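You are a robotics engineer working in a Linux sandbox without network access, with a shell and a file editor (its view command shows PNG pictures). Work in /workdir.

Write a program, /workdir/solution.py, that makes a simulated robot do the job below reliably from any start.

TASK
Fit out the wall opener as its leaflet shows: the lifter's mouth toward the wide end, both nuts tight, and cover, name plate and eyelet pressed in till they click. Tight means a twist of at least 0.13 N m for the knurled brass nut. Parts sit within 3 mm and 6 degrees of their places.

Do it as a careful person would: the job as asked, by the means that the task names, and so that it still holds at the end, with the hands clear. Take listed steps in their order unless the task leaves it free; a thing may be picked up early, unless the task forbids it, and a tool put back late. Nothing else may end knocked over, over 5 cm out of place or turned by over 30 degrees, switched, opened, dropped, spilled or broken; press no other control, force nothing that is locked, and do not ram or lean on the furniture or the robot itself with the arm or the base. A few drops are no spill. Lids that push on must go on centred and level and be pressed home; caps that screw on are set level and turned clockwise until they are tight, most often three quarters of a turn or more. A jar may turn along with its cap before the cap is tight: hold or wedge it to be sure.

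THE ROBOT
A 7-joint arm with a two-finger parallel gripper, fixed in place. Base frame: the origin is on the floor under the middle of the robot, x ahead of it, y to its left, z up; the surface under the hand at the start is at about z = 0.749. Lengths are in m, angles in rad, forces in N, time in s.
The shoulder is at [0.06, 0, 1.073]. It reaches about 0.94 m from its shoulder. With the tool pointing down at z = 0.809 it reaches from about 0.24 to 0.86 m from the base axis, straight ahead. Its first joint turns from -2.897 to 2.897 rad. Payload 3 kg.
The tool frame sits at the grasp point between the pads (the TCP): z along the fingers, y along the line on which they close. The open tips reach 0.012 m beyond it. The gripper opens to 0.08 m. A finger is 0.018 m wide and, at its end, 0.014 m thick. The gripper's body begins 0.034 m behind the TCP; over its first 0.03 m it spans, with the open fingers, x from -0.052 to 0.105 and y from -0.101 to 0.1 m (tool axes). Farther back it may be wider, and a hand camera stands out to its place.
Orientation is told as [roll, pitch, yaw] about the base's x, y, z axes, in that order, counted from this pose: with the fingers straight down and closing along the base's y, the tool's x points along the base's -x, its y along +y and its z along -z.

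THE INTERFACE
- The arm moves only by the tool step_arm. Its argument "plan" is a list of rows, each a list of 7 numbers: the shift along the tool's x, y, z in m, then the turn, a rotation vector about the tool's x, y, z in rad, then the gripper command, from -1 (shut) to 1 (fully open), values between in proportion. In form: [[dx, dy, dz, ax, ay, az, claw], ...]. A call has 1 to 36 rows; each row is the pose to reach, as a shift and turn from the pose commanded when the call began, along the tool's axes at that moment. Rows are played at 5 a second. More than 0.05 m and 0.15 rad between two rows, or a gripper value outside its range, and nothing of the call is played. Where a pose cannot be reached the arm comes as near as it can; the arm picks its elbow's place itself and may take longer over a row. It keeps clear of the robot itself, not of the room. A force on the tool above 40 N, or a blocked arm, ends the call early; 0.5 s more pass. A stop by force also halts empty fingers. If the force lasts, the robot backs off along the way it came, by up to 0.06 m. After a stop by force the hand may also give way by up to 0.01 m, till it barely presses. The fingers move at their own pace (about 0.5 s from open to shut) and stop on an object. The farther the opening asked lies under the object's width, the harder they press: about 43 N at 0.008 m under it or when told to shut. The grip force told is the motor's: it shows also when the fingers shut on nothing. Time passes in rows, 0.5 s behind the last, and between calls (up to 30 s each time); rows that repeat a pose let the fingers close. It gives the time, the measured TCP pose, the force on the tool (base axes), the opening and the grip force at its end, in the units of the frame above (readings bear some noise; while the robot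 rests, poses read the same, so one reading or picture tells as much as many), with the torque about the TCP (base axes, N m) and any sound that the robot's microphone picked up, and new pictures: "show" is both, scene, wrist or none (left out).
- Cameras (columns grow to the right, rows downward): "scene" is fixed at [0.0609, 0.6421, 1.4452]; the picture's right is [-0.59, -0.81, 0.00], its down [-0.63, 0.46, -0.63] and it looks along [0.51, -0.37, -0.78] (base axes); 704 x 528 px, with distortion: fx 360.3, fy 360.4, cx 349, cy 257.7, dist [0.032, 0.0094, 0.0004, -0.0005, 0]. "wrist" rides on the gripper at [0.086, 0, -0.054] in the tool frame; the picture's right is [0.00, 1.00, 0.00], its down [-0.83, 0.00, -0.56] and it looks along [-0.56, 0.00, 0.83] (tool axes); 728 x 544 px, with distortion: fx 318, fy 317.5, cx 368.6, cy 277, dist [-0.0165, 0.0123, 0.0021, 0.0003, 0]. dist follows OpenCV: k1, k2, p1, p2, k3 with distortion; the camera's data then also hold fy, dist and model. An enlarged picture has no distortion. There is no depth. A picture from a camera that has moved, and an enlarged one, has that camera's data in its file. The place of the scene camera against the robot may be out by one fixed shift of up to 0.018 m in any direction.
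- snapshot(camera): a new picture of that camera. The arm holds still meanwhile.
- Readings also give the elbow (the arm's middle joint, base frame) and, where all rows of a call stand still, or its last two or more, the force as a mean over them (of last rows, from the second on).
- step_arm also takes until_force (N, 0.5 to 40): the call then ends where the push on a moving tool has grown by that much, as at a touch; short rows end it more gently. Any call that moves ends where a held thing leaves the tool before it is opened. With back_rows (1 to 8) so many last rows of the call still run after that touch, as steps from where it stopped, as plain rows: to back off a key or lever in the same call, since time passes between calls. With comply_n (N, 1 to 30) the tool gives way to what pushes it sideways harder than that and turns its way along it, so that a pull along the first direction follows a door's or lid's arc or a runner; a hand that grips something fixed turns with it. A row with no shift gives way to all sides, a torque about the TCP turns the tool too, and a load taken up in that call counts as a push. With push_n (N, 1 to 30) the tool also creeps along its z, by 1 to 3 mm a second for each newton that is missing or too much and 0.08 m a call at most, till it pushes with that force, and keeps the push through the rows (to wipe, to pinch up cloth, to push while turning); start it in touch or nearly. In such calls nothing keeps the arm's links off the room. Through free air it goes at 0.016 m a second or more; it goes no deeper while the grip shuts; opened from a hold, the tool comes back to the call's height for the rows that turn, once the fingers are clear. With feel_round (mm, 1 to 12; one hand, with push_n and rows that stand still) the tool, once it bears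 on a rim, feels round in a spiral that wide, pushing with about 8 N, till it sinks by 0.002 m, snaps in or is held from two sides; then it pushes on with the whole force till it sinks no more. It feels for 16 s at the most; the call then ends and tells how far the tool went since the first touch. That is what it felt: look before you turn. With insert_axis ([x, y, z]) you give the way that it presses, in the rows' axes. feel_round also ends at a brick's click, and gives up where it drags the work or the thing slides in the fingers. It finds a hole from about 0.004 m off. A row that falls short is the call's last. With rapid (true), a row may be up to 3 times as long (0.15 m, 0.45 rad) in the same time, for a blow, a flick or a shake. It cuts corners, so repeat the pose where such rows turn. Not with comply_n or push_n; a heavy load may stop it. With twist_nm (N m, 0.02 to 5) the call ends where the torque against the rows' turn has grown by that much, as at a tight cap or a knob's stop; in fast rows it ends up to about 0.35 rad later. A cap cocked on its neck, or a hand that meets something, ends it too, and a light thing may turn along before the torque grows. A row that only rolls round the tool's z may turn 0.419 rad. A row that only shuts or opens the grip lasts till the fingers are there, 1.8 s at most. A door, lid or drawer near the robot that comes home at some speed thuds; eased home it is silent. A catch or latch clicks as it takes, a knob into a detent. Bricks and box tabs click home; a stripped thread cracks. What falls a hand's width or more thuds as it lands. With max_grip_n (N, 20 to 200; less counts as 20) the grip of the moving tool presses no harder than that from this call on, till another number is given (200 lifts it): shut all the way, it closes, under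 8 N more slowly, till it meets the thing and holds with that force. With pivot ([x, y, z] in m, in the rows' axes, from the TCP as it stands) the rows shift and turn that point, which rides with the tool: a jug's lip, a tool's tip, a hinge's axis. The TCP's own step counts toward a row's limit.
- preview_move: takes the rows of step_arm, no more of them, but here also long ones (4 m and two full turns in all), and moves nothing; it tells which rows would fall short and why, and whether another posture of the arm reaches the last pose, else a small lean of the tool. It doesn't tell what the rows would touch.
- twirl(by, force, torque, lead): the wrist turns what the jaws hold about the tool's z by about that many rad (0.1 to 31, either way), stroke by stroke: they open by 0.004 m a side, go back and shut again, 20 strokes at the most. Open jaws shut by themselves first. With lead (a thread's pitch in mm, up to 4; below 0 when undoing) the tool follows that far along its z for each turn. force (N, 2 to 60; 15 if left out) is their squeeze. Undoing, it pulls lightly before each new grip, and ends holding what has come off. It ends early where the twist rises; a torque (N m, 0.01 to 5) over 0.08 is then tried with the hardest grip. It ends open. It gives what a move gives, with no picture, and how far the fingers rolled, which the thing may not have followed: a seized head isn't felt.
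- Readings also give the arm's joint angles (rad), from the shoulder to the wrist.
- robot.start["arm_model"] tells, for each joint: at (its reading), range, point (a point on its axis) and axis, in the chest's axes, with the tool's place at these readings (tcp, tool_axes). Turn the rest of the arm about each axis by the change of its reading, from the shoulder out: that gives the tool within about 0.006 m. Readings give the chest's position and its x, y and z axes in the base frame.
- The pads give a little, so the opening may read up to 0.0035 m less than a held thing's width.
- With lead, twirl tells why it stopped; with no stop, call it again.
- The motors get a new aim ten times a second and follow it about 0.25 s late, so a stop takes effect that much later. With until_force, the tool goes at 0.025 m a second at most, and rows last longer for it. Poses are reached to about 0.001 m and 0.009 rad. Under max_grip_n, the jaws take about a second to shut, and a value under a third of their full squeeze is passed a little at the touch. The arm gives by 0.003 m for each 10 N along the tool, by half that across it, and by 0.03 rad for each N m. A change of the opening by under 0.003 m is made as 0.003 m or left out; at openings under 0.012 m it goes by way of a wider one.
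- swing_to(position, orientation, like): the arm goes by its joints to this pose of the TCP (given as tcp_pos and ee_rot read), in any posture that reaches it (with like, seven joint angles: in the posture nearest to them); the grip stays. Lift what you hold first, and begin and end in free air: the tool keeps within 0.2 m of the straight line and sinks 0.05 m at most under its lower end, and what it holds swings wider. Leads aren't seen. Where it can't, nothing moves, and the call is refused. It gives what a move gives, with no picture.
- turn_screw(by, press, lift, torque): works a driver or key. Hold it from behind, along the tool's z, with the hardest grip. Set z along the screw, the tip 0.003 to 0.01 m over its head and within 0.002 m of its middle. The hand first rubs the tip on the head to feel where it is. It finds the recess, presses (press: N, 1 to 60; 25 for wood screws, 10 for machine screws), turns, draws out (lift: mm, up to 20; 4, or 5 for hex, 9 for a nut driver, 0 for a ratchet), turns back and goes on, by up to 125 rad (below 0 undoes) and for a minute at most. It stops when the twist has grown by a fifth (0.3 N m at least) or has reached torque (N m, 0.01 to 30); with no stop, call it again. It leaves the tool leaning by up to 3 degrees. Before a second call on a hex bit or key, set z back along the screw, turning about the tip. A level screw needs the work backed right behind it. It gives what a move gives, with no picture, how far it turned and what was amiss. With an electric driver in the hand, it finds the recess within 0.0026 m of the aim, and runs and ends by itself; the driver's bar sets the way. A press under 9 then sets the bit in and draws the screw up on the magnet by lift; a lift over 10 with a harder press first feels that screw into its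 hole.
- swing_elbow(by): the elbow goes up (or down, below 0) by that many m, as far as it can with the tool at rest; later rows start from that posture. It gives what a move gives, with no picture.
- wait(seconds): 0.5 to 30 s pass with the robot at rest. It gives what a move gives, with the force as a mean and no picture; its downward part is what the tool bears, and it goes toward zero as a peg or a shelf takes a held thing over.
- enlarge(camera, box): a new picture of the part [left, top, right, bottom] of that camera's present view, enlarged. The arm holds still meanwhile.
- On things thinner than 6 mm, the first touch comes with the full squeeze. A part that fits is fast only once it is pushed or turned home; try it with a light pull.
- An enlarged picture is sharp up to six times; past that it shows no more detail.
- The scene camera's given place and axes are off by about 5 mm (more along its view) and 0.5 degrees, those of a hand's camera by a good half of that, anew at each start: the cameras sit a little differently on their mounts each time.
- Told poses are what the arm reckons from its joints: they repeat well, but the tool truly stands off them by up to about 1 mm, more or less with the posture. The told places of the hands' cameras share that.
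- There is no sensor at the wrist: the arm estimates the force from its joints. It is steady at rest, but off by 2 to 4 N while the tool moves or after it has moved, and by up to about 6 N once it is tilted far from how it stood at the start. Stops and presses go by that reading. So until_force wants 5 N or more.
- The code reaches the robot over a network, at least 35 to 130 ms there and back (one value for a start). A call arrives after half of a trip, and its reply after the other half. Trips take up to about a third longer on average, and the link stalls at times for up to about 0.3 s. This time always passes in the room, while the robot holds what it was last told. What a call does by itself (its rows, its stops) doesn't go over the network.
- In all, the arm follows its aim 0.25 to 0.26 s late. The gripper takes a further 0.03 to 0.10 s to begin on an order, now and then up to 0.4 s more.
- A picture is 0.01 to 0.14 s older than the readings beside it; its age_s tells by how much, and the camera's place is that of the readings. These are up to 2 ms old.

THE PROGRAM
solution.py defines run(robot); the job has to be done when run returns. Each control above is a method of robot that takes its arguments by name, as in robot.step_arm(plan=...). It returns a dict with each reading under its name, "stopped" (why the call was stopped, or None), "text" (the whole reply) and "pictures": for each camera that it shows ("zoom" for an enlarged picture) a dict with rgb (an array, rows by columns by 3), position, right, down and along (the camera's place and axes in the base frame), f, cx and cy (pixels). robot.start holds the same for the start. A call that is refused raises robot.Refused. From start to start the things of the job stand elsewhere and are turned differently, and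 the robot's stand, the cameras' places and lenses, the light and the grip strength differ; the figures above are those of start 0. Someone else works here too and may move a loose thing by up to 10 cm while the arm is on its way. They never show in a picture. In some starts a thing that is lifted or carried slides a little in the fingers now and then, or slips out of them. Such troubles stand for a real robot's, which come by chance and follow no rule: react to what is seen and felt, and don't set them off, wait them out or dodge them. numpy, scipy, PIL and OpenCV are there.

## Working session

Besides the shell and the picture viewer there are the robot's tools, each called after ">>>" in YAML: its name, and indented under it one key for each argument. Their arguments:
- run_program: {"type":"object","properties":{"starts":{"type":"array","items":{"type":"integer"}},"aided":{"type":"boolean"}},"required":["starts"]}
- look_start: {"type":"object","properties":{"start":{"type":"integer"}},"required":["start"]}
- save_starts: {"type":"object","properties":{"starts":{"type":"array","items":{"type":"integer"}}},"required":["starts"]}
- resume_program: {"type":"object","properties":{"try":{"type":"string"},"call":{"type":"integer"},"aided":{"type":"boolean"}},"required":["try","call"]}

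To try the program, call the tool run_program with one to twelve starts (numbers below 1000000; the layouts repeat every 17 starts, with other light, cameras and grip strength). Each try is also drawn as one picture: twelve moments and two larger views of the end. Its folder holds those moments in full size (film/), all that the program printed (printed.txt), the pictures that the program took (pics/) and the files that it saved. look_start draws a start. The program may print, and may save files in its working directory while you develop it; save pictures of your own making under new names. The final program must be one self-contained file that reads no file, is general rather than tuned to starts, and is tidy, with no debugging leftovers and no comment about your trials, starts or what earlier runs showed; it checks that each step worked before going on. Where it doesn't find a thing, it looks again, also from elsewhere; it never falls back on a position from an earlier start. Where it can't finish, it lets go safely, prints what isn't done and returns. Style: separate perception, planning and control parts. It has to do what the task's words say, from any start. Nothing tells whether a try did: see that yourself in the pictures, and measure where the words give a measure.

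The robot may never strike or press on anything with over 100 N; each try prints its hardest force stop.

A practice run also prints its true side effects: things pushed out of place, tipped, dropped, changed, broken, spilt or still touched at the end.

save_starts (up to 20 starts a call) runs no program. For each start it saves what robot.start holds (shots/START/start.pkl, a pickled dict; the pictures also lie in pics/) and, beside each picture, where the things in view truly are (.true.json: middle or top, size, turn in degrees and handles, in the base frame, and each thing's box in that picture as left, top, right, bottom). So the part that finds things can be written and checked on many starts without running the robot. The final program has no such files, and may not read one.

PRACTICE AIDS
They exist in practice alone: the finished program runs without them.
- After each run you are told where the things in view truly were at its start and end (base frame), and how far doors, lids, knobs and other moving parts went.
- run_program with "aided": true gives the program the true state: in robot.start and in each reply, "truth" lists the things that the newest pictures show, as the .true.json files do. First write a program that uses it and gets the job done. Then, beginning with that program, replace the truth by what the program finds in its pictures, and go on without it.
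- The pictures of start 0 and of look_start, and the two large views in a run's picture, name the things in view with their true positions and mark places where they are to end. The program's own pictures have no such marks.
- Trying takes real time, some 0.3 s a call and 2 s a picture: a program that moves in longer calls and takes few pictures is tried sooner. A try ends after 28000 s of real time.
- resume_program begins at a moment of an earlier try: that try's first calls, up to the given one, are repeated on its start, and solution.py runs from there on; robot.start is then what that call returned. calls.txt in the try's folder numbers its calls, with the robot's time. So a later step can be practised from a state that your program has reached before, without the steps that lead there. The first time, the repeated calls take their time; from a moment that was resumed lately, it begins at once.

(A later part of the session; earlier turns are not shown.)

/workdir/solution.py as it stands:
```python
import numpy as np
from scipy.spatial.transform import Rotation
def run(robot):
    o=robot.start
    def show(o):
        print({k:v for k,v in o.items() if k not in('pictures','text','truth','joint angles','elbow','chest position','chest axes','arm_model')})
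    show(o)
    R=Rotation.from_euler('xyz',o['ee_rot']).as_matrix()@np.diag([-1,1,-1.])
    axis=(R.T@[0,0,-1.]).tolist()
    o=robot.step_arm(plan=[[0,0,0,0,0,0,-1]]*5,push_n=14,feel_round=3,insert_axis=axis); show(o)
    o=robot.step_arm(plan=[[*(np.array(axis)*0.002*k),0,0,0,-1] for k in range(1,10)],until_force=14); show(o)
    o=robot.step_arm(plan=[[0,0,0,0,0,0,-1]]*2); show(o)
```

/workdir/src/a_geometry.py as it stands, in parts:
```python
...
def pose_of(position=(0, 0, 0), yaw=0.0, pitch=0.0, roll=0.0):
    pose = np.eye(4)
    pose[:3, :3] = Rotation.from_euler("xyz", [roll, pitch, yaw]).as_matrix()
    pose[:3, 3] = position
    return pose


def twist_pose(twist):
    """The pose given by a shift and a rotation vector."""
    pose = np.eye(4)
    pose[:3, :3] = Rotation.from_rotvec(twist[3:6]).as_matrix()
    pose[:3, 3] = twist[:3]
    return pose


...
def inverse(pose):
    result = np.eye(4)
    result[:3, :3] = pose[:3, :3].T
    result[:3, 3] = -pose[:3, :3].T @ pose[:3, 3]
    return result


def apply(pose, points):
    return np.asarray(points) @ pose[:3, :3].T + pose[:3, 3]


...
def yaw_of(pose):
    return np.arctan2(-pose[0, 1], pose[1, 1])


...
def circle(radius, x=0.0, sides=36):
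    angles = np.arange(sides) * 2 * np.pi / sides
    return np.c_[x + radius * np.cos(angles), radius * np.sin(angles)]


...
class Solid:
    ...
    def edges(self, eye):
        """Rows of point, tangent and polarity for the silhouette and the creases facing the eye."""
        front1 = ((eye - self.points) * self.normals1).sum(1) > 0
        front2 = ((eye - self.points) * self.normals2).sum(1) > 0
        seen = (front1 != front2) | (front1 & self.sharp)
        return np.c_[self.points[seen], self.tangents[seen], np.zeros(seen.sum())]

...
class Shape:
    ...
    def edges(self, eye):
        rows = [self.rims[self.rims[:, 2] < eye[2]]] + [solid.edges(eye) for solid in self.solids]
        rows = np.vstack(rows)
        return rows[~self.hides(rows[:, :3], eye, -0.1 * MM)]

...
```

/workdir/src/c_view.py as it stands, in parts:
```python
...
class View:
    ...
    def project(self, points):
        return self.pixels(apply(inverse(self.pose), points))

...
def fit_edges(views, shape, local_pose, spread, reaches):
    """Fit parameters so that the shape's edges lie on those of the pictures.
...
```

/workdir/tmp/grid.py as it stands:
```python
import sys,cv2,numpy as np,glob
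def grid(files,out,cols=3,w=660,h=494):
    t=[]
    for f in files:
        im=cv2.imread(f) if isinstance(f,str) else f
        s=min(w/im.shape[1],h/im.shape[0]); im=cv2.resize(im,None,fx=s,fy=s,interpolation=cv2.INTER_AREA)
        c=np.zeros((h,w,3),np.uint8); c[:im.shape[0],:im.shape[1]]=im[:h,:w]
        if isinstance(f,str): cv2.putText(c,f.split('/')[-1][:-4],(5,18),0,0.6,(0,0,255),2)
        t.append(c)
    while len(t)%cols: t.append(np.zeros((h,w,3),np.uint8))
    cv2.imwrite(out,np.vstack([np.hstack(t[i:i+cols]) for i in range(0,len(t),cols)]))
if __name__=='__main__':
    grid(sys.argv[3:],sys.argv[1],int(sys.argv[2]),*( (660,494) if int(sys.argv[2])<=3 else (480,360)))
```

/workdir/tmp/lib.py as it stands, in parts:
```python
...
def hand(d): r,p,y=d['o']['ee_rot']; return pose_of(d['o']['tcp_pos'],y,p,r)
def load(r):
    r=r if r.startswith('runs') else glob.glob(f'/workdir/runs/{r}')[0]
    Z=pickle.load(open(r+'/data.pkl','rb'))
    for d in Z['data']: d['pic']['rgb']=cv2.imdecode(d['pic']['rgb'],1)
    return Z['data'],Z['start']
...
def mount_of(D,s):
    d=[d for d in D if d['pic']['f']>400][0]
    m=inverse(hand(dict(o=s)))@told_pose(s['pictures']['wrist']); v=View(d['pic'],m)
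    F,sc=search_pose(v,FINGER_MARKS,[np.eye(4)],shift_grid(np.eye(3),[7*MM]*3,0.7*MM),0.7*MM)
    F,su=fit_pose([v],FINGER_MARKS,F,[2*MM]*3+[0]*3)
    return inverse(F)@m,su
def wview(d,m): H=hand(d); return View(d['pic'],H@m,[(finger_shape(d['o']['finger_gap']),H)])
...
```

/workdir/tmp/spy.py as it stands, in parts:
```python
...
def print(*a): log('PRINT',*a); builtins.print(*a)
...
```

>>> resume_program:
  try: "016_start2"
  call: 133
  aided: true

```text
start 2: the program ran to its end; ended at 231 s after 3 calls; force stops 0; side effects: wo lifter is still touched; picture: runs/018_start2/film.png
truly, at the start (base frame, m): pot magnet middle [0.367, 0.324, 0.745], turned 72.0 degrees; hooded iron lifter middle [0.355, 0.597, 0.752], turned 91.0 degrees; walnut magnet cover middle [0.301, 0.311, 0.748], turned -80.0 degrees; green name plate middle [0.306, 0.434, 0.747], turned 157.0 degrees; brass hanging eyelet middle [0.313, 0.503, 0.748], turned 115.0 degrees; knurled brass nut middle [0.367, 0.463, 0.748], turned -105.0 degrees; knurled brass nut middle [0.41, 0.513, 0.748], turned -4.0 degrees; caddy end panel middle [0.543, 0.16, 0.808], turned 0.0 degrees; caddy end panel middle [0.385, 0.205, 0.808], turned 0.0 degrees; pine slat middle [0.45, 0.115, 0.758], turned -90.0 degrees; pine slat middle [0.45, 0.078, 0.758], turned -90.0 degrees; caddy cross divider middle [0.363, 0.16, 0.779], turned 0.0 degrees; pine slat middle [0.45, 0.04, 0.758], turned -90.0 degrees; caddy cross divider middle [0.565, 0.205, 0.779], turned 0.0 degrees; walnut slat middle [0.45, 0.003, 0.758], turned -90.0 degrees; walnut slat middle [0.45, -0.035, 0.758], turned -90.0 degrees
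truly, at the end (base frame, m): hooded iron lifter middle [0.529, 0.498, 0.781], turned -90.0 degrees; walnut magnet cover middle [0.53, 0.409, 0.772], turned -93.0 degrees; green name plate middle [0.53, 0.353, 0.771], turned -90.0 degrees; brass hanging eyelet middle [0.53, 0.578, 0.769], turned 103.0 degrees; knurled brass nut middle [0.367, 0.463, 0.748], turned -105.0 degrees; knurled brass nut middle [0.41, 0.513, 0.748], turned -4.0 degrees; opener plaque middle [0.53, 0.461, 0.766], turned -90.0 degrees; leaflet middle [0.791, 0.468, 0.873], turned -90.0 degrees; caddy cross divider middle [0.565, 0.205, 0.779], turned 0.0 degrees; caddy end panel middle [0.385, 0.205, 0.808], turned 0.0 degrees; cherry pocket opener middle [0.435, 0.825, 0.749], turned -87.0 degrees; caddy end panel middle [0.543, 0.16, 0.808], turned 0.0 degrees; blue fixings pack middle [0.335, 0.78, 0.755], turned -95.0 degrees; shipping label middle [0.555, 0.84, 0.815], turned -90.0 degrees; label feeder middle [0.581, 0.84, 0.777], turned -90.0 degrees; caddy cross divider middle [0.363, 0.16, 0.779], turned 0.0 degrees
truly, parts that move: brown carton right bottom flap turns from 90 (shut) to 0 (open) degrees: -0 at the start, -0 to -0 on the way, -0 at the end; brown carton right wall turns from 90 (shut) to 0 (open) degrees: 2 at the start, 2 to 2 on the way, 2 at the end
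{'stopped': "stopped in row 4: the force on the tool changed by as much as was asked; the commanded pose now lies on the row's line, as far along as the tool got", 'clock': 209.9, 'tcp_pos': [0.531, 0.4964, 0.8007], 'ee_rot': [0.007, -0.143, 1.573], 'contact_force': [-0.8, 1.0, -0.4], 'ft_torque': [-0.22, -0.09, -0.1], 'finger_gap': 0.0398, 'grip_force': 21.7, "joints allow a turn about the tool's z of": [3.491, -3.316], 'stopped in row 4': "the force on the tool changed by as much as was asked; the commanded pose now lies on the row's line, as far along as the tool got"}
{'stopped': None, 'clock': 228.3, 'tcp_pos': [0.5291, 0.4969, 0.788], 'ee_rot': [-0.002, -0.143, 1.569], 'contact_force': [2.9, 0.0, 5.6], 'mean force': [0.45, 0.37, 6.68], 'ft_torque': [-0.28, 0.24, -0.01], 'finger_gap': 0.0398, 'grip_force': 21.6, "joints allow a turn about the tool's z of": [3.491, -3.316], 'the tool went since the first touch': [-0.0015, 0.0001, -0.0009]}
{'stopped': "stopped in row 5: the force on the tool changed by as much as was asked; the commanded pose now lies on the row's line, as far along as the tool got", 'clock': 229.8, 'tcp_pos': [0.5287, 0.4967, 0.7879], 'ee_rot': [-0.002, -0.143, 1.572], 'contact_force': [2.3, 0.1, 2.1], 'ft_torque': [-0.04, 0.16, 0.12], 'finger_gap': 0.0398, 'grip_force': 21.9, "joints allow a turn about the tool's z of": [3.491, -3.316], 'stopped in row 5': "the force on the tool changed by as much as was asked; the commanded pose now lies on the row's line, as far along as the tool got"}
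{'stopped': None, 'clock': 230.8, 'tcp_pos': [0.5287, 0.4967, 0.7879], 'ee_rot': [-0.002, -0.143, 1.572], 'contact_force': [2.5, -0.5, 1.4], 'mean force': [2.35, -0.45, 1.44], 'ft_torque': [-0.16, 0.18, 0.06], 'finger_gap': 0.0398, 'grip_force': 22.2, "joints allow a turn about the tool's z of": [3.491, -3.316]}
```

```bash
cd /workdir && grep -B3 -A8 'slipped' runs/016_start5/log.txt | cut -c1-260; echo; grep -B3 -A8 'slipped' runs/016_start12/log.txt | cut -c1-260; cat runs/016_start5/printed.txt
```

```text
   #30 step_ 8 {'until_force': 9} 47.4 [0.3054, 0.4068, 0.7572] [ 1.00e-01 -1.00e-01  1.14e+02] F [-0.7  0.5  0.4] Tz 0.06 0.0358 0.0 [ 1.   0.5  0.   2.4  0.   0.2 -1. ]  
   #31 step_ 2 {'max_grip_n': 200} 48.5 [0.3054, 0.4069, 0.7571] [1.00e-01 4.00e-01 1.14e+02] F [-0.6 -0.3  0.7] Tz 0.05 0.022 33.8   
   #32 step_ 17  52.7 [0.5295, 0.4571, 0.7979] [1.000e-01 3.000e-01 1.016e+02] F [-0.4 -0.3  0.1] Tz 0.06 0.0 25.3 [ 0.8  0.7 -0.1  1.8  0.1  0.7 -1. ] stopped in row 15: the held thing left the tool; the commanded pose is 
PRINT magnet the magnet slipped out of the fingers
   #33 step_ 5  54.3 [0.5291, 0.4571, 0.9402] [  0.    0.3 101.6] F [ 0.7 -0.2 -0.6] Tz -0.02 0.0 25.9   
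   #34 swing 0  57.9 [0.4987, 0.4286, 1.0224] [   0.    34.2 -135.9] F [ 1.5  1.  -0.2] Tz 0.09 0.0 26.0 [ 0.6  0.1  0.2  2.3 -0.1  0.1 -3.1]  
   #35 step_ 2  59.2 [0.4995, 0.4289, 1.0214] [   0.    34.1 -135.7] F [ 1.   1.  -0.1] Tz 0.0 0.08 0.1   
   #36 snapshot wrist  pic 15
seen [('cover', [0.307, 0.35, 0.74], 0.9), ('eyelet', [0.387, 0.466, 0.74], 0.83), ('name plate', [0.352, 0.628, 0.74], 0.78), ('nut', [0.365, 0.413, 0.74], 0.65), ('nut', [0.393, 0.37, 0.74], 0.61), ('magnet', [0.472, 0.445, 0.769], 0.53), ('nut', [0.512, 0.4
   #37 enlarge wrist [279, 278, 400, 369] pic 16
confirm [('magnet', [0.4714, 0.4451, 0.7687], np.float64(-0.0), 0.86)]
PLAN magnet True Grip(width=0.025, tips=0.0058, yaw=0.0, x=0.0, y=0.0, cost=0.0, play=0.011, leans=(-0.17453292519943295, 0.17453292519943295)) 0.0 lean 0

   #124 step_ 15 {'until_force': 9} 195.9 [0.3265, 0.4656, 0.7599] [ 0.  -0.2 89.2] F [ 1.4 -0.4  0.5] Tz 0.15 0.0508 0.1 [ 1.   0.6  0.   2.2 -0.   0.4 -0.5]  
   #125 step_ 2 {'max_grip_n': 200} 197.1 [0.3265, 0.4656, 0.7598] [ 0.  -0.2 89.2] F [ 1.5 -0.4  0.4] Tz 0.12 0.04 25.5   
   #126 step_ 21  198.9 [0.3266, 0.4658, 0.8147] [ 0.  -0.4 89.2] F [ 0.5 -0.3 -1.5] Tz 0.15 0.0 20.1 [ 1.   0.4  0.1  2.3 -0.   0.5 -0.5] stopped in row 5: the held thing left the tool; the commanded pose is  
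PRINT lifter the lifter slipped out of the fingers
   #127 step_ 5  200.4 [0.3263, 0.4653, 0.9399] [ 0.  -0.3 89.2] F [ 0.7 -0.4 -0.7] Tz 0.05 0.0 20.4   
   #128 swing 0  202.6 [0.3457, 0.498, 1.0288] [ 0.1 34.  60.1] F [ 2.1 -1.3  0.5] Tz -0.03 0.0 20.0 [ 1.   0.5  0.   1.4 -0.   1.8  0. ]  
   #129 step_ 2  204.0 [0.3459, 0.498, 1.029] [ 0.1 34.  60.2] F [ 2.  -2.   0.4] Tz 0.04 0.0799 0.2   
   #130 snapshot wrist  pic 35
seen [('lifter', [0.326, 0.461, 0.74], 0.8), ('nut', [0.477, 0.505, 0.74], 0.77), ('nut', [0.471, 0.459, 0.74], 0.77)]
   #131 enlarge wrist [296, 221, 437, 326] pic 36
confirm [('lifter', [0.3262, 0.462, 0.7401], np.float64(89.4), 0.86)]
PLAN lifter True Grip(width=0.04, tips=0.0075, yaw=0, x=0.002, y=0.0, cost=0.0, play=0.011, leans=(-0.2792526803190927, 0.7853981633974483)) 0.3 lean 0
magnet the magnet slipped out of the fingers
eyelet the eyelet did not go into its seat
```

```bash
cd /workdir && tail -16 runs/016_start12/log.txt | cut -c1-200; cat > tmp/run3.py <<'EOF'
import numpy as np
from scipy.spatial.transform import Rotation
def run(robot):
    S={'o':robot.start}
    P0=np.array(robot.start['tcp_pos'])
    def show(tag,o):
        S['o']=o
        print(tag,o['clock'],((np.array(o['tcp_pos'])-P0)*1e3).round(1),o.get('mean force',o['contact_force']),o['finger_gap'],(o['stopped'] or '')[:75],o.get('the tool went since the first touch',''),o.get('heard',''))
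    R=Rotation.from_euler('xyz',robot.start['ee_rot']).as_matrix()@np.diag([-1,1,-1.])
    axis=R.T@[0,0,-1.]
    def go(p):
        d=R.T@(P0+np.array(p)*1e-3-S['o']['tcp_pos'])
        S['o']=robot.step_arm(plan=[[*d,0,0,0,-1]]*2)
    def up(): S['o']=robot.step_arm(plan=[[*(-axis*0.005),0,0,0,-1]]*2)
    def push(tag): show(tag,robot.step_arm(plan=[[*(axis*0.002*k),0,0,0,-1] for k in range(1,7)],until_force=6))
    for dx,dy in ((0,0),(1,0),(2,0),(3,0),(-1,0),(-2,0),(-3,0),(0,1.5),(0,-1.5),(0,3),(0,-3)):
        up(); go((dx,dy,5)); push('push %s %s'%(dx,dy))
    for dx,dy in ((0,0),(2.5,0),(0,-2.5),(-1.5,1.5)):
        up(); go((dx,dy,5)); push('push %s %s'%(dx,dy))
        show('  feel',robot.step_arm(plan=[[0,0,0,0,0,0,-1]]*3,push_n=8,feel_round=3,insert_axis=axis.tolist()))
EOF
cp tmp/run3.py solution.py; tail -2 runs/016_start12/calls.txt
```

```text
   #286 step_ 3  597.4 [0.4778, 0.507, 0.7799] [  0.2  -0.2 108.1] F [ 0.8  0.9 -0.2] Tz 0.12 0.0317 0.1   
   #287 step_ 12 {'until_force': 9} 600.4 [0.4781, 0.5065, 0.7601] [ 1.000e-01 -2.000e-01  1.081e+02] F [0.4 0.2 1.8] Tz 0.28 0.0317 0.1 [ 0.8  0.8  0.   1.7 -0.   0.6 -1. ]  
   #288 step_ 2 {'max_grip_n': 33} 601.6 [0.4781, 0.5065, 0.76] [ 1.000e-01 -2.000e-01  1.081e+02] F [ 0.5 -0.   1.2] Tz 0.28 0.0194 26.4   
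   #289 step_ 18  606.4 [0.3684, 0.6308, 0.8145] [-0.2  0.  35.3] F [0.4 0.1 0.5] Tz 0.24 0.0194 25.8 [ 1.3  0.8 -0.2  1.6  0.2  0.8  0.4]  
   #290 enlarge wrist [159, 191, 572, 500] pic 48
held firm [-0.  -0.1  0.   0.  -0.   0. ] 0.77
held slid [-0.7 -0.   0.8  0.  12.7 -0. ] 1.0
follow [-0.61  0.69 -0.26  0.    0.    1.11] 0.78
   #291 step_ 3  607.7 [0.3688, 0.6307, 0.8047] [ 0.2 -0.7 35.3] F [ 0.4 -0.3 -0.3] Tz 0.2 0.0194 26.0   
   #292 step_ 2  608.7 [0.3693, 0.6322, 0.8033] [ 0.2 -0.7 35.3] F [ 1.  -1.   0.5] Tz 0.08 0.0194 25.4   
   #293 step_ 2  609.6 [0.3683, 0.6308, 0.804] [-0.5 -1.  35.3] F [ 0.7 -0.3 -1. ] Tz 0.15 0.0194 26.0   
   #294 step_ 2  610.6 [0.369, 0.6313, 0.8035] [ 0.2 -0.7 35.3] F [ 0.5 -0.7  0.6] Tz 0.1 0.0194 25.8   
   #295 step_ 6 {'until_force': 6} 612.1 [0.3687, 0.6308, 0.801] [ 0.2 -0.7 35.3] F [-0.1  0.6  0.4] Tz 0.07 0.0194 26.5  stopped in row 5: the force on the tool changed by as much as was aske 
nut contact 13.2
PRINT second nut the nut did not sit on its stud
cpu 39.159009374
294 610.6 s step_arm
295 612.1 s step_arm
```

```bash
cd /workdir && for s in 0 2 5 12; do echo == $s; grep -h '^PLAN\|^held\|^follow\|^depth\|^mount\|^plaque\|nut contact' runs/016_start$s/log.txt | cut -c1-60 | sed 's/Grip.*//' | tr '\n' ';' | sed 's/PLAN/\nPLAN/g; s/  */ /g'; echo; done
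```

```text
== 0
mount [0.3 3.5 3.1] 0.98;plaque [0.53 0.4601 0.7671] -90.04 0.76;
PLAN magnet True ;held firm [ 1.1 0.2 0. -0. 0. 0. ] 0.71;held slid [ -0.1 0.1 1. -0. -14.1 0. ] 0.9;follow [ 0.16 0.47 1.59 0. 0. -3.29] 0.7;depth -4.5 0;
PLAN cover True ;held firm [-4.8 -1.2 -0.1 0. 0. 0. ] 0.43;held slid [ -9.4 -0.9 -1.4 0. -163.6 -0. ] 0.55;follow [-0.3 0.36 0.48 0. 0. 5.56] 0.94;held firm [ 0.2 0.6 0. 0. 0. -0. ] 0.29;held slid [ 9.9 0.9 -5.3 -0. 184.3 -0. ] 0.95;follow [ 0.44 0.14 -0.18 0. 0. 0.07] 0.87;held firm [ 0. -0. -0. 0. 0. 0.] 0.98;held slid [-0.1 -0. 0.2 -0. 7.9 0. ] 1.0;follow [-0.19 -0.13 0.01 0. 0. -1.81] 0.91;depth -5.6 1;
PLAN name plate True ;held firm [-0.1 0. 0.1 -0. 0. -6.8] 0.64;held slid [-0.2 0.1 0.2 0. 5.7 -4.8] 0.66;follow [ 0.07 -0. 0.17 0. 0. 4.56] 0.74;depth -1.5 0;depth -5.0 1;
PLAN eyelet True ;held firm [ 0.3 -0.1 0. 0. -0. 0. ] 0.94;held slid [ 0.2 -0.1 0.1 0. 0.1 0. ] 0.94;follow [-0.41 -0.1 -0.15 0. 0. -1.93] 0.71;depth -0.0 0;depth -2.1 1;
PLAN lifter True ;held firm [-0. 0.5 0.1 -0. -0. -1.7] 0.47;held slid [ 2.5 0.2 -5.9 0. 183.5 -0.4] 0.61;follow [-0.49 0.04 -0.16 0. 0. -0.87] 0.77;held firm [-0. 0. -0. 0. 0. -8.3] 0.67;held slid [-0. 0. -0. 0. -0.5 -8.4] 0.67;follow [-0.56 -0.09 -0.04 0. 0. -0.28] 0.81;depth 5.8 0;
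== 2
mount [-0.6 -2.3 -4. ] 0.97;plaque [0.5304 0.4595 0.7685] -90.05 0.77;
PLAN magnet True ;held firm [ 0.1 0.1 0. -0. 0. -0. ] 0.94;held slid [ 0.8 0. -0.7 -0. -16.6 0. ] 0.96;follow [-0.47 -0.27 0.29 0. 0. -7.04] 0.7;depth -6.1 0;
PLAN cover True ;held firm [-1.2 0.1 -0.1 0. -0. 0. ] 0.59;held slid [ 0.7 0. -0.9 0. 12.4 0. ] 0.97;follow [ 0.09 0.22 -0.29 0. 0. 5.54] 0.74;depth -5.4 1;
PLAN name plate True ;
PLAN name plate True ;held firm [-1.7 0.5 -0.1 -0. 0. 15.9] 0.48;held slid [-0.9 0.1 -1.3 -0. -4.3 -3.6] 0.65;follow [0.43 0.25 0.21 0. 0. 1.29] 0.66;depth -3.8 0;depth -5.0 1;
PLAN eyelet True ;held firm [-0.7 -0.1 -0. -0. -0. 0. ] 0.9;held slid [-0.8 -0.1 0.1 -0. 2.7 0. ] 0.92;follow [-0.64 -1.05 -0.41 0. 0. 1.25] 0.68;depth -6.0 0;depth -7.3 1;
PLAN lifter True ;held firm [-0.7 0. 0.1 -0. 0. -7.2] 0.59;held slid [-1.3 0.2 1.4 0. -0.5 -2.7] 0.79;follow [-1.59 0.53 -0.21 0. 0. -3.58] 0.92;depth 13.4 0;
== 5
mount [ 4.5 -1. -3.2] 0.74;mount [ 4.5 -1. -3.2] 0.74;mount [ 4.5 -1. -3.2] 0.74;plaque [0.5297 0.5091 0.7687] -90.45 0.5;
PLAN magnet True ;
PLAN magnet True ;held firm [0.1 0.2 0.1 0. 0. 0. ] 0.94;held slid [ 0.2 0.2 -0. 0. -10.9 -0. ] 0.94;follow [-1.13 0.28 0.28 0. 0. -0.67] 0.73;depth -5.6 0;
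PLAN cover True ;held firm [-0.1 0.2 0. 0. 0. 0. ] 0.59;held slid [ 0.7 0.2 -0.8 -0. 18.5 0. ] 0.98;follow [ 0.61 0.03 0.41 0. 0. -0.52] 0.7;depth -2.8 0;depth -4.0 0;depth -8.4 1;
PLAN name plate True ;held firm [ 0.2 0.1 -0.2 -0. -0. 1.3] 0.79;held slid [ 0.4 -0. -0.3 0. -1.8 1.2] 0.79;follow [-0.96 0.66 0.1 0. 0. 2.34] 0.92;depth -3.9 0;depth -5.5 1;
PLAN eyelet True ;held firm [-0.6 0.2 0. 0. -0. 0. ] 1.0;held slid [-0.6 0.2 -0. -0. -3.7 0. ] 1.0;follow [-0.09 -1.21 -0.69 0. 0. 0.07] 0.73;depth 0.7 0;depth -0.3 0;depth -0.9 0;
== 12
mount [-2.2 -1.9 0.4] 1.0;plaque [0.4403 0.63 0.7694] 0.15 0.69;
PLAN magnet True ;held firm [-0.2 -0.1 -0.1 0. 0. -0. ] 0.91;held slid [ 0.8 -0.1 -0.9 -0. -8.7 -0. ] 0.91;follow [-0.36 -0.1 -0.25 0. 0. -0.34] 0.83;depth -6.0 0;
PLAN cover True ;held firm [-1.6 -0.3 -0.1 0. 0. 0. ] 0.51;held slid [ 0.7 -0.1 -1.1 -0. 16.8 0. ] 0.98;follow [ 0.72 0.47 -0.06 0. 0. 0.77] 0.89;depth -5.9 1;
PLAN name plate True ;held firm [ 1.1 -0.1 -0. 0. -0. -3.9] 0.62;held slid [ 1.2 -0. -0.1 0. 5.6 -3.4] 0.7;follow [ 0.35 -0.39 0.23 0. 0. -0.62] 0.87;depth -3.5 0;depth -3.8 0;depth -5.3 1;
PLAN eyelet True ;held firm [-0.1 -0.2 0. -0. -0. -0. ] 0.97;held slid [-0.3 -0.1 0.2 -0. -0.4 0. ] 0.97;follow [-0.08 0.01 -0.39 0. 0. -1.09] 0.69;depth -0.6 0;depth -6.5 0;depth -7.7 1;
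PLAN lifter True ;
PLAN lifter True ;held firm [-0.6 -0.1 0.4 -0. -0. -1.5] 0.88;held slid [-0.7 -0.1 0.4 0. -6.5 -1.3] 0.93;follow [ 0.45 0.15 -0.02 0. 0. -1.52] 0.93;depth 0.7 0;
PLAN first nut True ;held firm [ 0.6 -0.1 0.1 -0. -0. -0. ] 0.79;held slid [-0.1 -0.1 0.7 0. -0.9 -0. ] 0.91;follow [-0.57 0.04 -0.07 0. 0. -1.46] 0.84;nut contact 12.7;
PLAN second nut True ;held firm [-0. -0.1 0. 0. -0. 0. ] 0.77;held slid [-0.7 -0. 0.8 0. 12.7 -0. ] 1.0;follow [-0.61 0.69 -0.26 0. 0. 1.11] 0.78;nut contact 13.2;
```

>>> resume_program:
  try: "016_start12"
  call: 295

```text
start 12: the program ran to its end; ended at 690 s after 49 calls; force stops 0; side effects: wo nut0 is still touched; picture: runs/019_start12/film.png
truly, at the start (base frame, m): pot magnet middle [0.531, 0.406, 0.745], turned 61.0 degrees; hooded iron lifter middle [0.326, 0.463, 0.752], turned 89.0 degrees; walnut magnet cover middle [0.55, 0.48, 0.748], turned -23.0 degrees; green name plate middle [0.248, 0.454, 0.747], turned 69.0 degrees; brass hanging eyelet middle [0.24, 0.565, 0.748], turned 107.0 degrees; knurled brass nut middle [0.478, 0.506, 0.748], turned 69.0 degrees; knurled brass nut middle [0.472, 0.46, 0.748], turned -39.0 degrees
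truly, at the end (base frame, m): hooded iron lifter middle [0.405, 0.631, 0.781], turned 0.0 degrees; walnut magnet cover middle [0.493, 0.63, 0.772], turned -11.0 degrees; green name plate middle [0.549, 0.63, 0.771], turned 0.0 degrees; brass hanging eyelet middle [0.324, 0.63, 0.769], turned 103.0 degrees; knurled brass nut middle [0.369, 0.63, 0.789], turned 0.0 degrees; opener plaque middle [0.441, 0.63, 0.766], turned 0.0 degrees; leaflet middle [0.44, 0.899, 0.873], turned 0.0 degrees; cherry pocket opener middle [0.075, 0.535, 0.749], turned 3.0 degrees; shipping label middle [0.06, 0.655, 0.815], turned 0.0 degrees; label feeder middle [0.06, 0.681, 0.777], turned 0.0 degrees; blue fixings pack middle [0.12, 0.435, 0.755], turned -5.0 degrees; caddy cross divider middle [0.695, 0.665, 0.779], turned 90.0 degrees; caddy end panel middle [0.695, 0.485, 0.808], turned 90.0 degrees; caddy end panel middle [0.74, 0.643, 0.808], turned 90.0 degrees; round balm tin middle [0.035, 0.435, 0.754], turned 0.0 degrees; caddy cross divider middle [0.74, 0.463, 0.779], turned 90.0 degrees
truly, parts that move: brown carton right wall turns from 90 (shut) to 0 (open) degrees: 2 at the start, 2 to 2 on the way, 2 at the end; brown carton right bottom flap turns from 90 (shut) to 0 (open) degrees: -0 at the start, -0 to -0 on the way, -0 at the end; brown carton back bottom flap turns from 90 (shut) to 0 (open) degrees: 0 at the start, 0 to 0 on the way, 0 at the end
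 0.2 0. ] [0.7, -0.3, 1.1] 0.0194 stopped in row 5: the force on the tool changed by as much as was asked; th  
push 2 0 622.2 [1.9 0.1 0.2] [0.5, -0.7, 1.0] 0.0194 stopped in row 4: the force on the tool changed by as much as was asked; th  
push 3 0 625.7 [2.5 0.5 0.2] [0.4, -0.1, 0.5] 0.0194 stopped in row 5: the force on the tool changed by as much as was asked; th  
push -1 0 628.9 [-1.5  0.3  1.5] [1.6, -0.9, 0.0] 0.0194 stopped in row 4: the force on the tool changed by as much as was asked; th  
push -2 0 632.3 [-2.3  0.2  1.3] [0.0, -0.1, 1.1] 0.0194 stopped in row 5: the force on the tool changed by as much as was asked; th  
push -3 0 635.9 [-3.1  0.   1.2] [1.0, -0.4, 2.0] 0.0194 stopped in row 5: the force on the tool changed by as much as was asked; th  
push 0 1.5 639.1 [0.3 1.5 1.4] [-0.1, 0.0, 1.0] 0.0194 stopped in row 4: the force on the tool changed by as much as was asked; th  
push 0 -1.5 642.6 [-0.2 -0.5  1.2] [-0.8, -0.2, 0.5] 0.0194 stopped in row 5: the force on the tool changed by as much as was asked; th  
push 0 3 646.2 [0.6 3.2 1.3] [0.0, 0.0, 0.7] 0.0194 stopped in row 5: the force on the tool changed by as much as was asked; th  
push 0 -3 649.4 [ 0.5 -2.9  1.2] [1.0, -0.3, 2.0] 0.0194 stopped in row 4: the force on the tool changed by as much as was asked; th  
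push 0 0 652.9 [-0.3 -0.3  1.5] [0.6, -0.4, 1.1] 0.0194 stopped in row 5: the force on the tool changed by as much as was asked; th  
  feel 659.7 [ 1.2  1.5 -0.2] [1.23, -0.3, 7.67] 0.0194 stopped in row 3: it sank and bears again, or is held from two sides; the c [0.0015, 0.0015, -0.0013] 
push 2.5 0 663.1 [2.6 0.2 1. ] [0.2, -0.1, 0.0] 0.0194 stopped in row 5: the force on the tool changed by as much as was asked; th  
  feel 671.0 [ 1.2  0.1 -1. ] [0.27, -0.87, 7.03] 0.0194 stopped in row 3: it sank and bears again, or is held from two sides; the c [-0.0014, -0.0003, -0.0017] 
push 0 -2.5 674.5 [ 0.3 -2.3  0.1] [0.7, -1.1, 0.6] 0.0194 stopped in row 5: the force on the tool changed by as much as was asked; th  
  feel 679.9 [ 0.6 -0.9 -0.9] [-0.26, -0.98, 7.63] 0.0194 stopped in row 3: it sank and bears again, or is held from two sides; the c [0.0003, 0.0015, -0.0012] 
push -1.5 1.5 683.5 [-1.4  1.4  0.2] [0.8, -0.2, 0.9] 0.0194 stopped in row 5: the force on the tool changed by as much as was asked; th  
  feel 690.3 [ 1.4  0.5 -1. ] [0.97, -1.53, 7.8] 0.0194 stopped in row 3: it sank and bears again, or is held from two sides; the c [0.0028, -0.0009, -0.0011]
```

```bash
cd /workdir && head -4 runs/019_start12/printed.txt | cut -c1-200; cat > tmp/t20.py <<'EOF'
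from lib import *
def log(*a): pass
ims=[]
for run,picks in (('016_start12',[48]),('016_start2',[36]),('016_start5',[33])):
    D,s=load(run)
    for i in picks: ims.append(D[i]['pic']['rgb'][...,::-1].copy())
D,s=load('016_start12')
for i,d in enumerate(D):
    if d['n']>150 and d['n']<280: print(i,d['n'])
ims.append([d for d in D if d['n']>270][0]['pic']['rgb'][...,::-1].copy())
grid(ims,'tmp/a.png',2)
EOF
cd /workdir && PYTHONPATH=tmp python tmp/t20.py
```

```text
push 0 0 615.5 [-0.3 -0.1  0.2] [1.6, -1.1, 0.3] 0.0194 stopped in row 5: the force on the tool changed by as much as was asked; th  
push 1 0 618.9 [1.  0.2 0. ] [0.7, -0.3, 1.1] 0.0194 stopped in row 5: the force on the tool changed by as much as was asked; th  
push 2 0 622.2 [1.9 0.1 0.2] [0.5, -0.7, 1.0] 0.0194 stopped in row 4: the force on the tool changed by as much as was asked; th  
push 3 0 625.7 [2.5 0.5 0.2] [0.4, -0.1, 0.5] 0.0194 stopped in row 5: the force on the tool changed by as much as was asked; th  Traceback (most recent call last):
  File "/workdir/tmp/t20.py", line 1, in <module>
    from lib import *
  File "/workdir/tmp/lib.py", line 2, in <module>
    for _f in sorted(glob.glob('/workdir/src/[a-y]_*.py')): exec(compile(open(_f).read(),_f,'exec'))
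                                                            ~~~~^^^^^^^^^^^^^^^^^^^^^^^^^^^^^^^^^^^^
  File "/workdir/src/a_geometry.py", line 5, in <module>
    import cv2
ModuleNotFoundError: No module named 'cv2'
```

View /workdir/tmp/a.png

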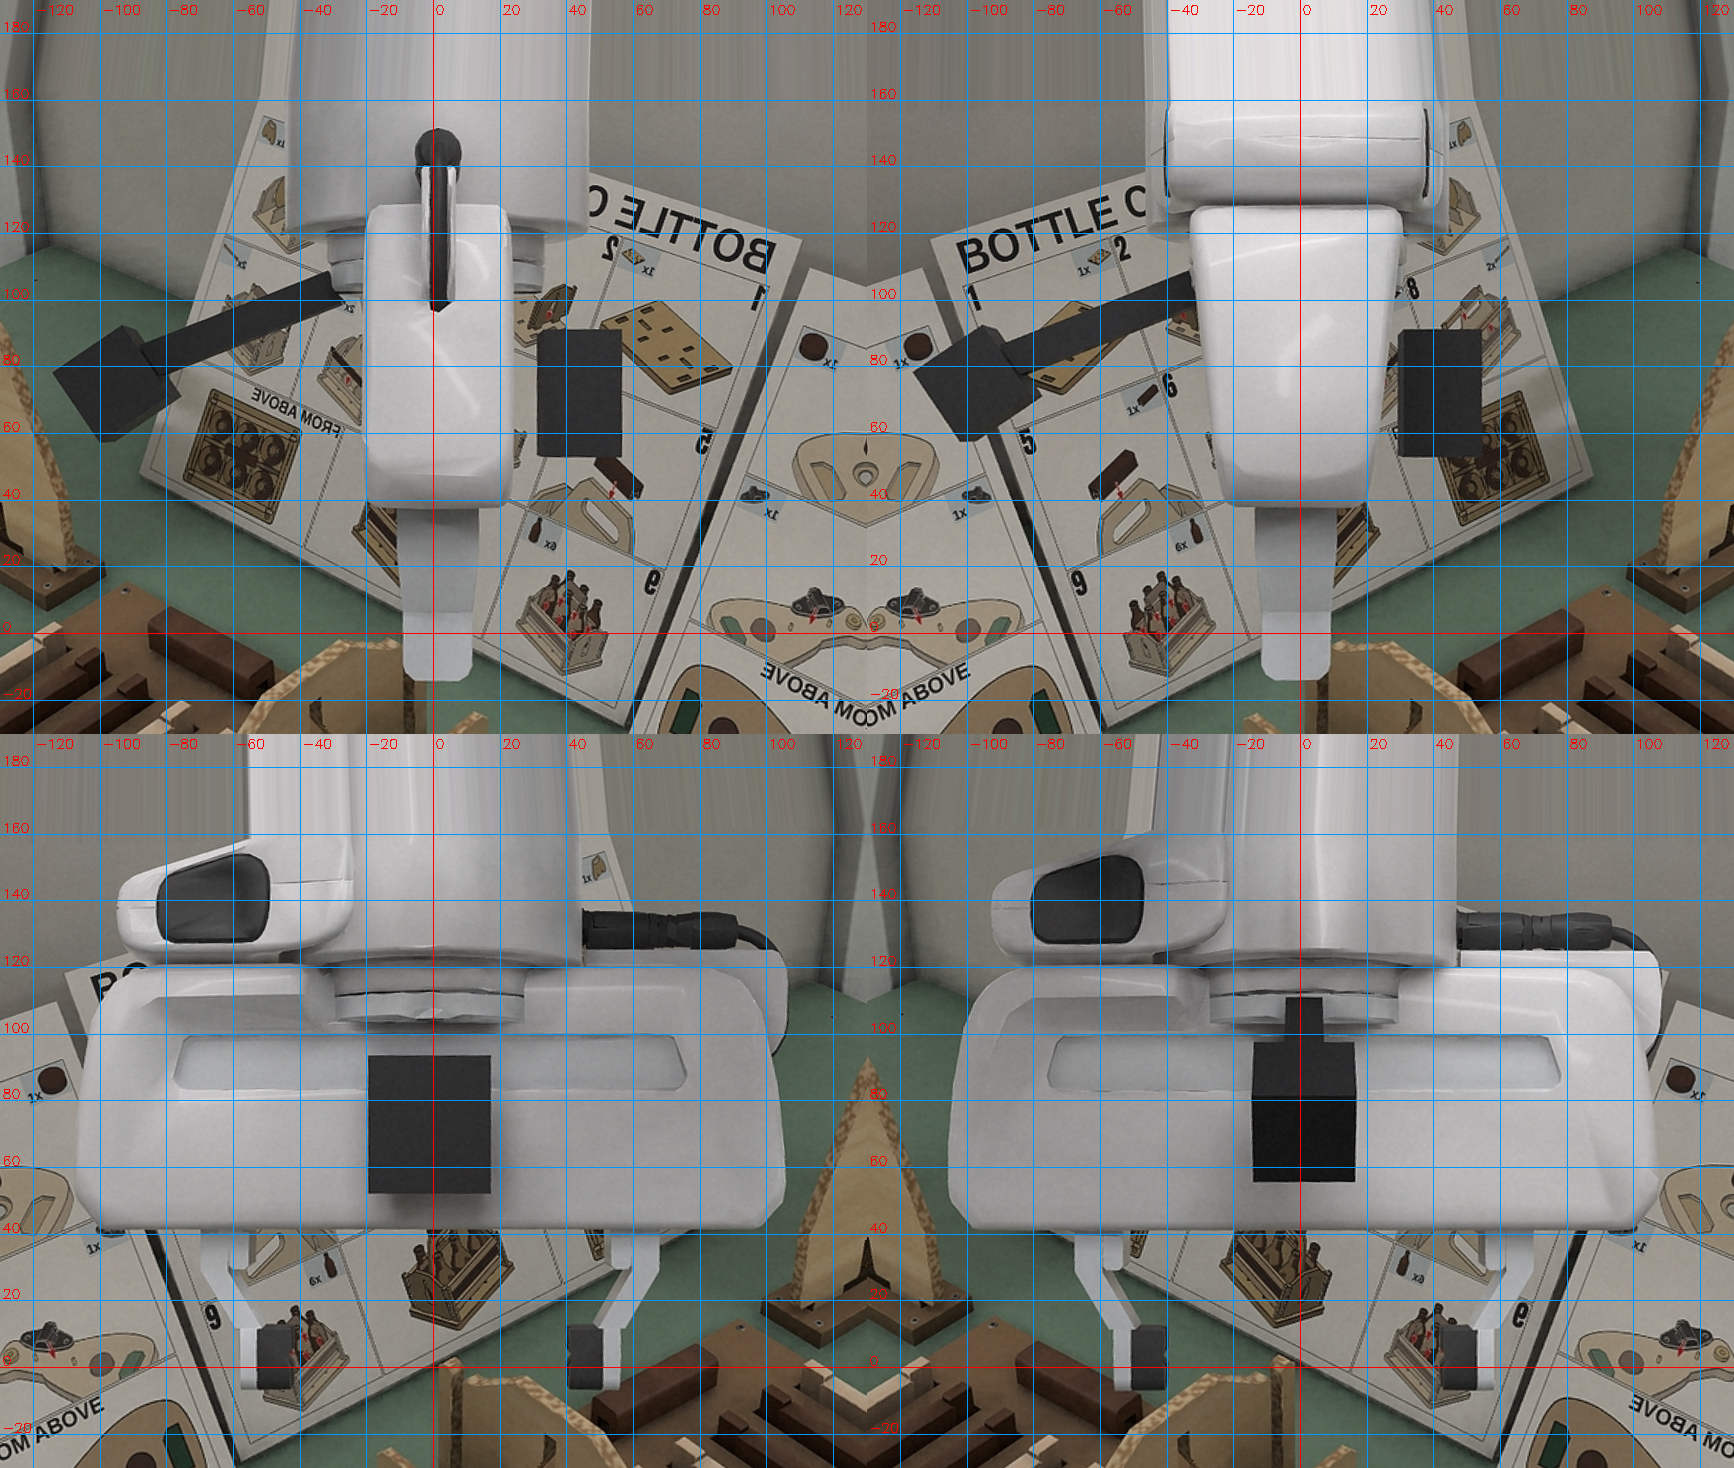

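```bash
cd /workdir && cat tmp/grid.py && python tmp/t20.py
```

```text
import sys,cv2,numpy as np,glob
def grid(files,out,cols=3,w=660,h=494):
    t=[]
    for f in files:
        im=cv2.imread(f) if isinstance(f,str) else f
        s=min(w/im.shape[1],h/im.shape[0]); im=cv2.resize(im,None,fx=s,fy=s,interpolation=cv2.INTER_AREA)
        c=np.zeros((h,w,3),np.uint8); c[:im.shape[0],:im.shape[1]]=im[:h,:w]
        if isinstance(f,str): cv2.putText(c,f.split('/')[-1][:-4],(5,18),0,0.6,(0,0,255),2)
        t.append(c)
    while len(t)%cols: t.append(np.zeros((h,w,3),np.uint8))
    cv2.imwrite(out,np.vstack([np.hstack(t[i:i+cols]) for i in range(0,len(t),cols)]))
if __name__=='__main__':
    grid(sys.argv[3:],sys.argv[1],int(sys.argv[2]),*( (660,494) if int(sys.argv[2])<=3 else (480,360)))
40 151
41 152
42 156
43 162
44 276
```

View /workdir/tmp/a.png

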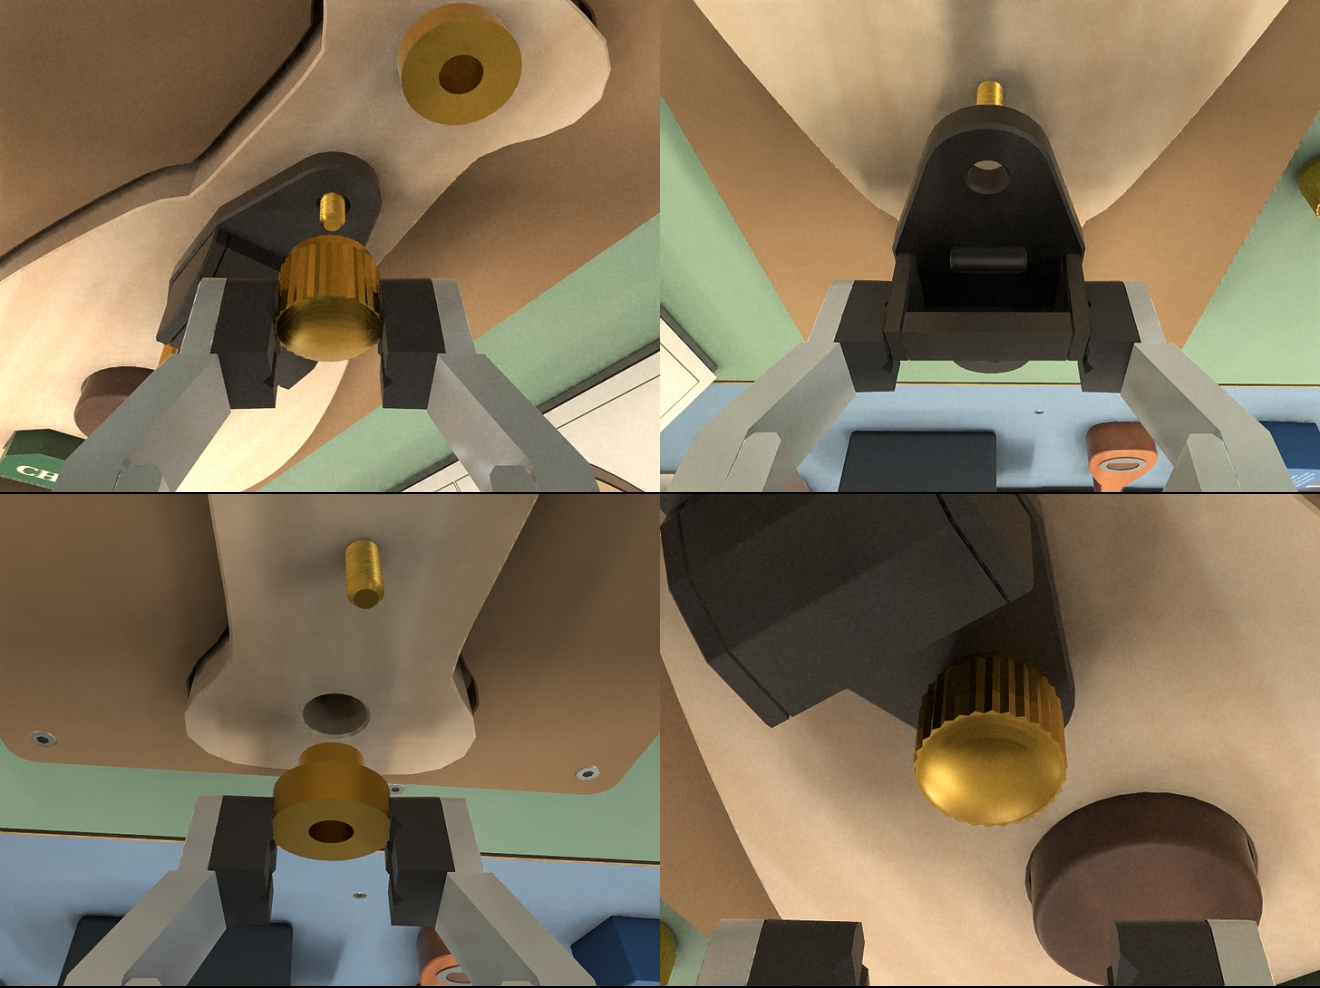

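```bash
cd /workdir && cat > tmp/t21.py <<'EOF'
from lib import *
import re
def log(*a): pass
def held_cases(run):
    """(kind, view, expected pose in the base frame) for the first in-hand picture of each pick"""
    D,s=load(run); m,_=mount_of(D,s); out=[]
    L=open(f'/workdir/runs/{run}/log.txt').read().split('\n')
    for i,l in enumerate(L):
        if l.startswith('confirm'):
            name,pos,yaw=re.match(r"confirm \[\('([a-z ]+)', \[(.*?)\], np.float64\((.*?)\)",l).groups()
            best=max(re.findall(r"\('([a-z ]+)', \[(.*?)\], np.float64\((.*?)\), (.*?)\)",l),key=lambda t:float(t[3]))
            part=pose_of(eval(best[1]),float(best[2])*DEG); kind=[k for k in KINDS if k.name==best[0]][0]
        if 'max_grip_n' in l:
            a,b=re.findall(r'\[(.*?)\]',l)[:2]; r,p,y=np.array(b.split(),float)*DEG; H=pose_of(eval(a),y,p,r); held=inverse(H)@part; fresh=True
        if l.startswith('held firm') and fresh:
            fresh=False; d=D[int(L[i-1].split()[-1])]; v=wview(d,m); out.append((kind,v,hand(d),hand(d)@held))
    return out
if __name__=='__main__':
    ims={}
    for run in ('016_start2','016_start5','016_start12'):
        for kind,v,H,exp in held_cases(run):
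            level=pose_of(H[:3,3],yaw_of(H))
            mv=lambda t: level@twist_pose(t)@inverse(level)@exp
            t,su=fit_edges([v],kind.shape,lambda t,v:inverse(v.pose)@mv(t),[2*MM,1*MM,2*MM,0,0.02,0.01],np.r_[2*MM,FINE_REACHES])
            print(run,kind.name,(t*1e3).round(1),round(su,2))
            px=v.project(apply(mv(t),kind.corners)); c=(px.min(0)+px.max(0))/2; h=np.ptp(px,axis=0).max()/2*1.15; k=480/(2*h)
            M=np.array([[k,0,240-k*c[0]],[0,k,240-k*c[1]]])
            im=cv2.warpAffine((255*(v.rgb[...,::-1]/255.)**0.7).astype(np.uint8),M,(480,480),flags=cv2.INTER_CUBIC)
            for p in v.edges(kind.shape,inverse(v.pose)@mv(t))[1]: cv2.circle(im,tuple(np.round((M@np.r_[p,1])*16).astype(int)),20,(0,0,255),-1,cv2.LINE_AA,4)
            ims.setdefault(kind.name,[]).append(im)
    grid(sum([ims[k][-2:] for k in ('magnet','cover','nut','lifter')],[]),'tmp/a.png',4,480,480)
EOF
python tmp/t21.py
```

```text
016_start2 magnet [  0.3  -0.3  -0.6   0.  -11.6   0. ] 0.94
016_start2 cover [ 0.8 -0.  -1.1  0.   6.3  0.2] 0.95
016_start2 name plate [-0.2  0.4 -1.3  0.  -4.2 -3.8] 0.65
016_start2 eyelet [-0.3 -0.9  0.1  0.  -1.3  0.1] 0.94
016_start2 lifter [-1.2  0.7  1.3  0.  -2.6 -6.5] 0.78
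016_start5 magnet [-0.1  0.3 -0.   0.  -9.5  0.1] 0.92
016_start5 cover [ 0.6  0.1 -0.9  0.  15.3 -0.1] 0.98
016_start5 name plate [ 0.3 -0.3 -0.3  0.  -5.2 -0.4] 0.81
016_start5 eyelet [-0.1  0.4 -0.   0.   1.5  0. ] 1.0
016_start12 magnet [ 1.3 -0.6 -0.7  0.  -3.1  0. ] 0.93
016_start12 cover [ 1.4  0.3 -1.2  0.  15.  -0.1] 0.98
016_start12 name plate [ 0.6 -0.7 -0.1  0.   5.9  0.2] 0.69
016_start12 eyelet [ 0.2 -0.6  0.2  0.   2.6  0. ] 0.97
016_start12 lifter [-0.1  0.3  0.5  0.  -4.8  3.5] 0.96
016_start12 nut [-0.1  0.2  0.8  0.   2.1 -0. ] 0.91
016_start12 nut [-0.9  0.1  0.8  0.   7.4 -0. ] 0.97
```

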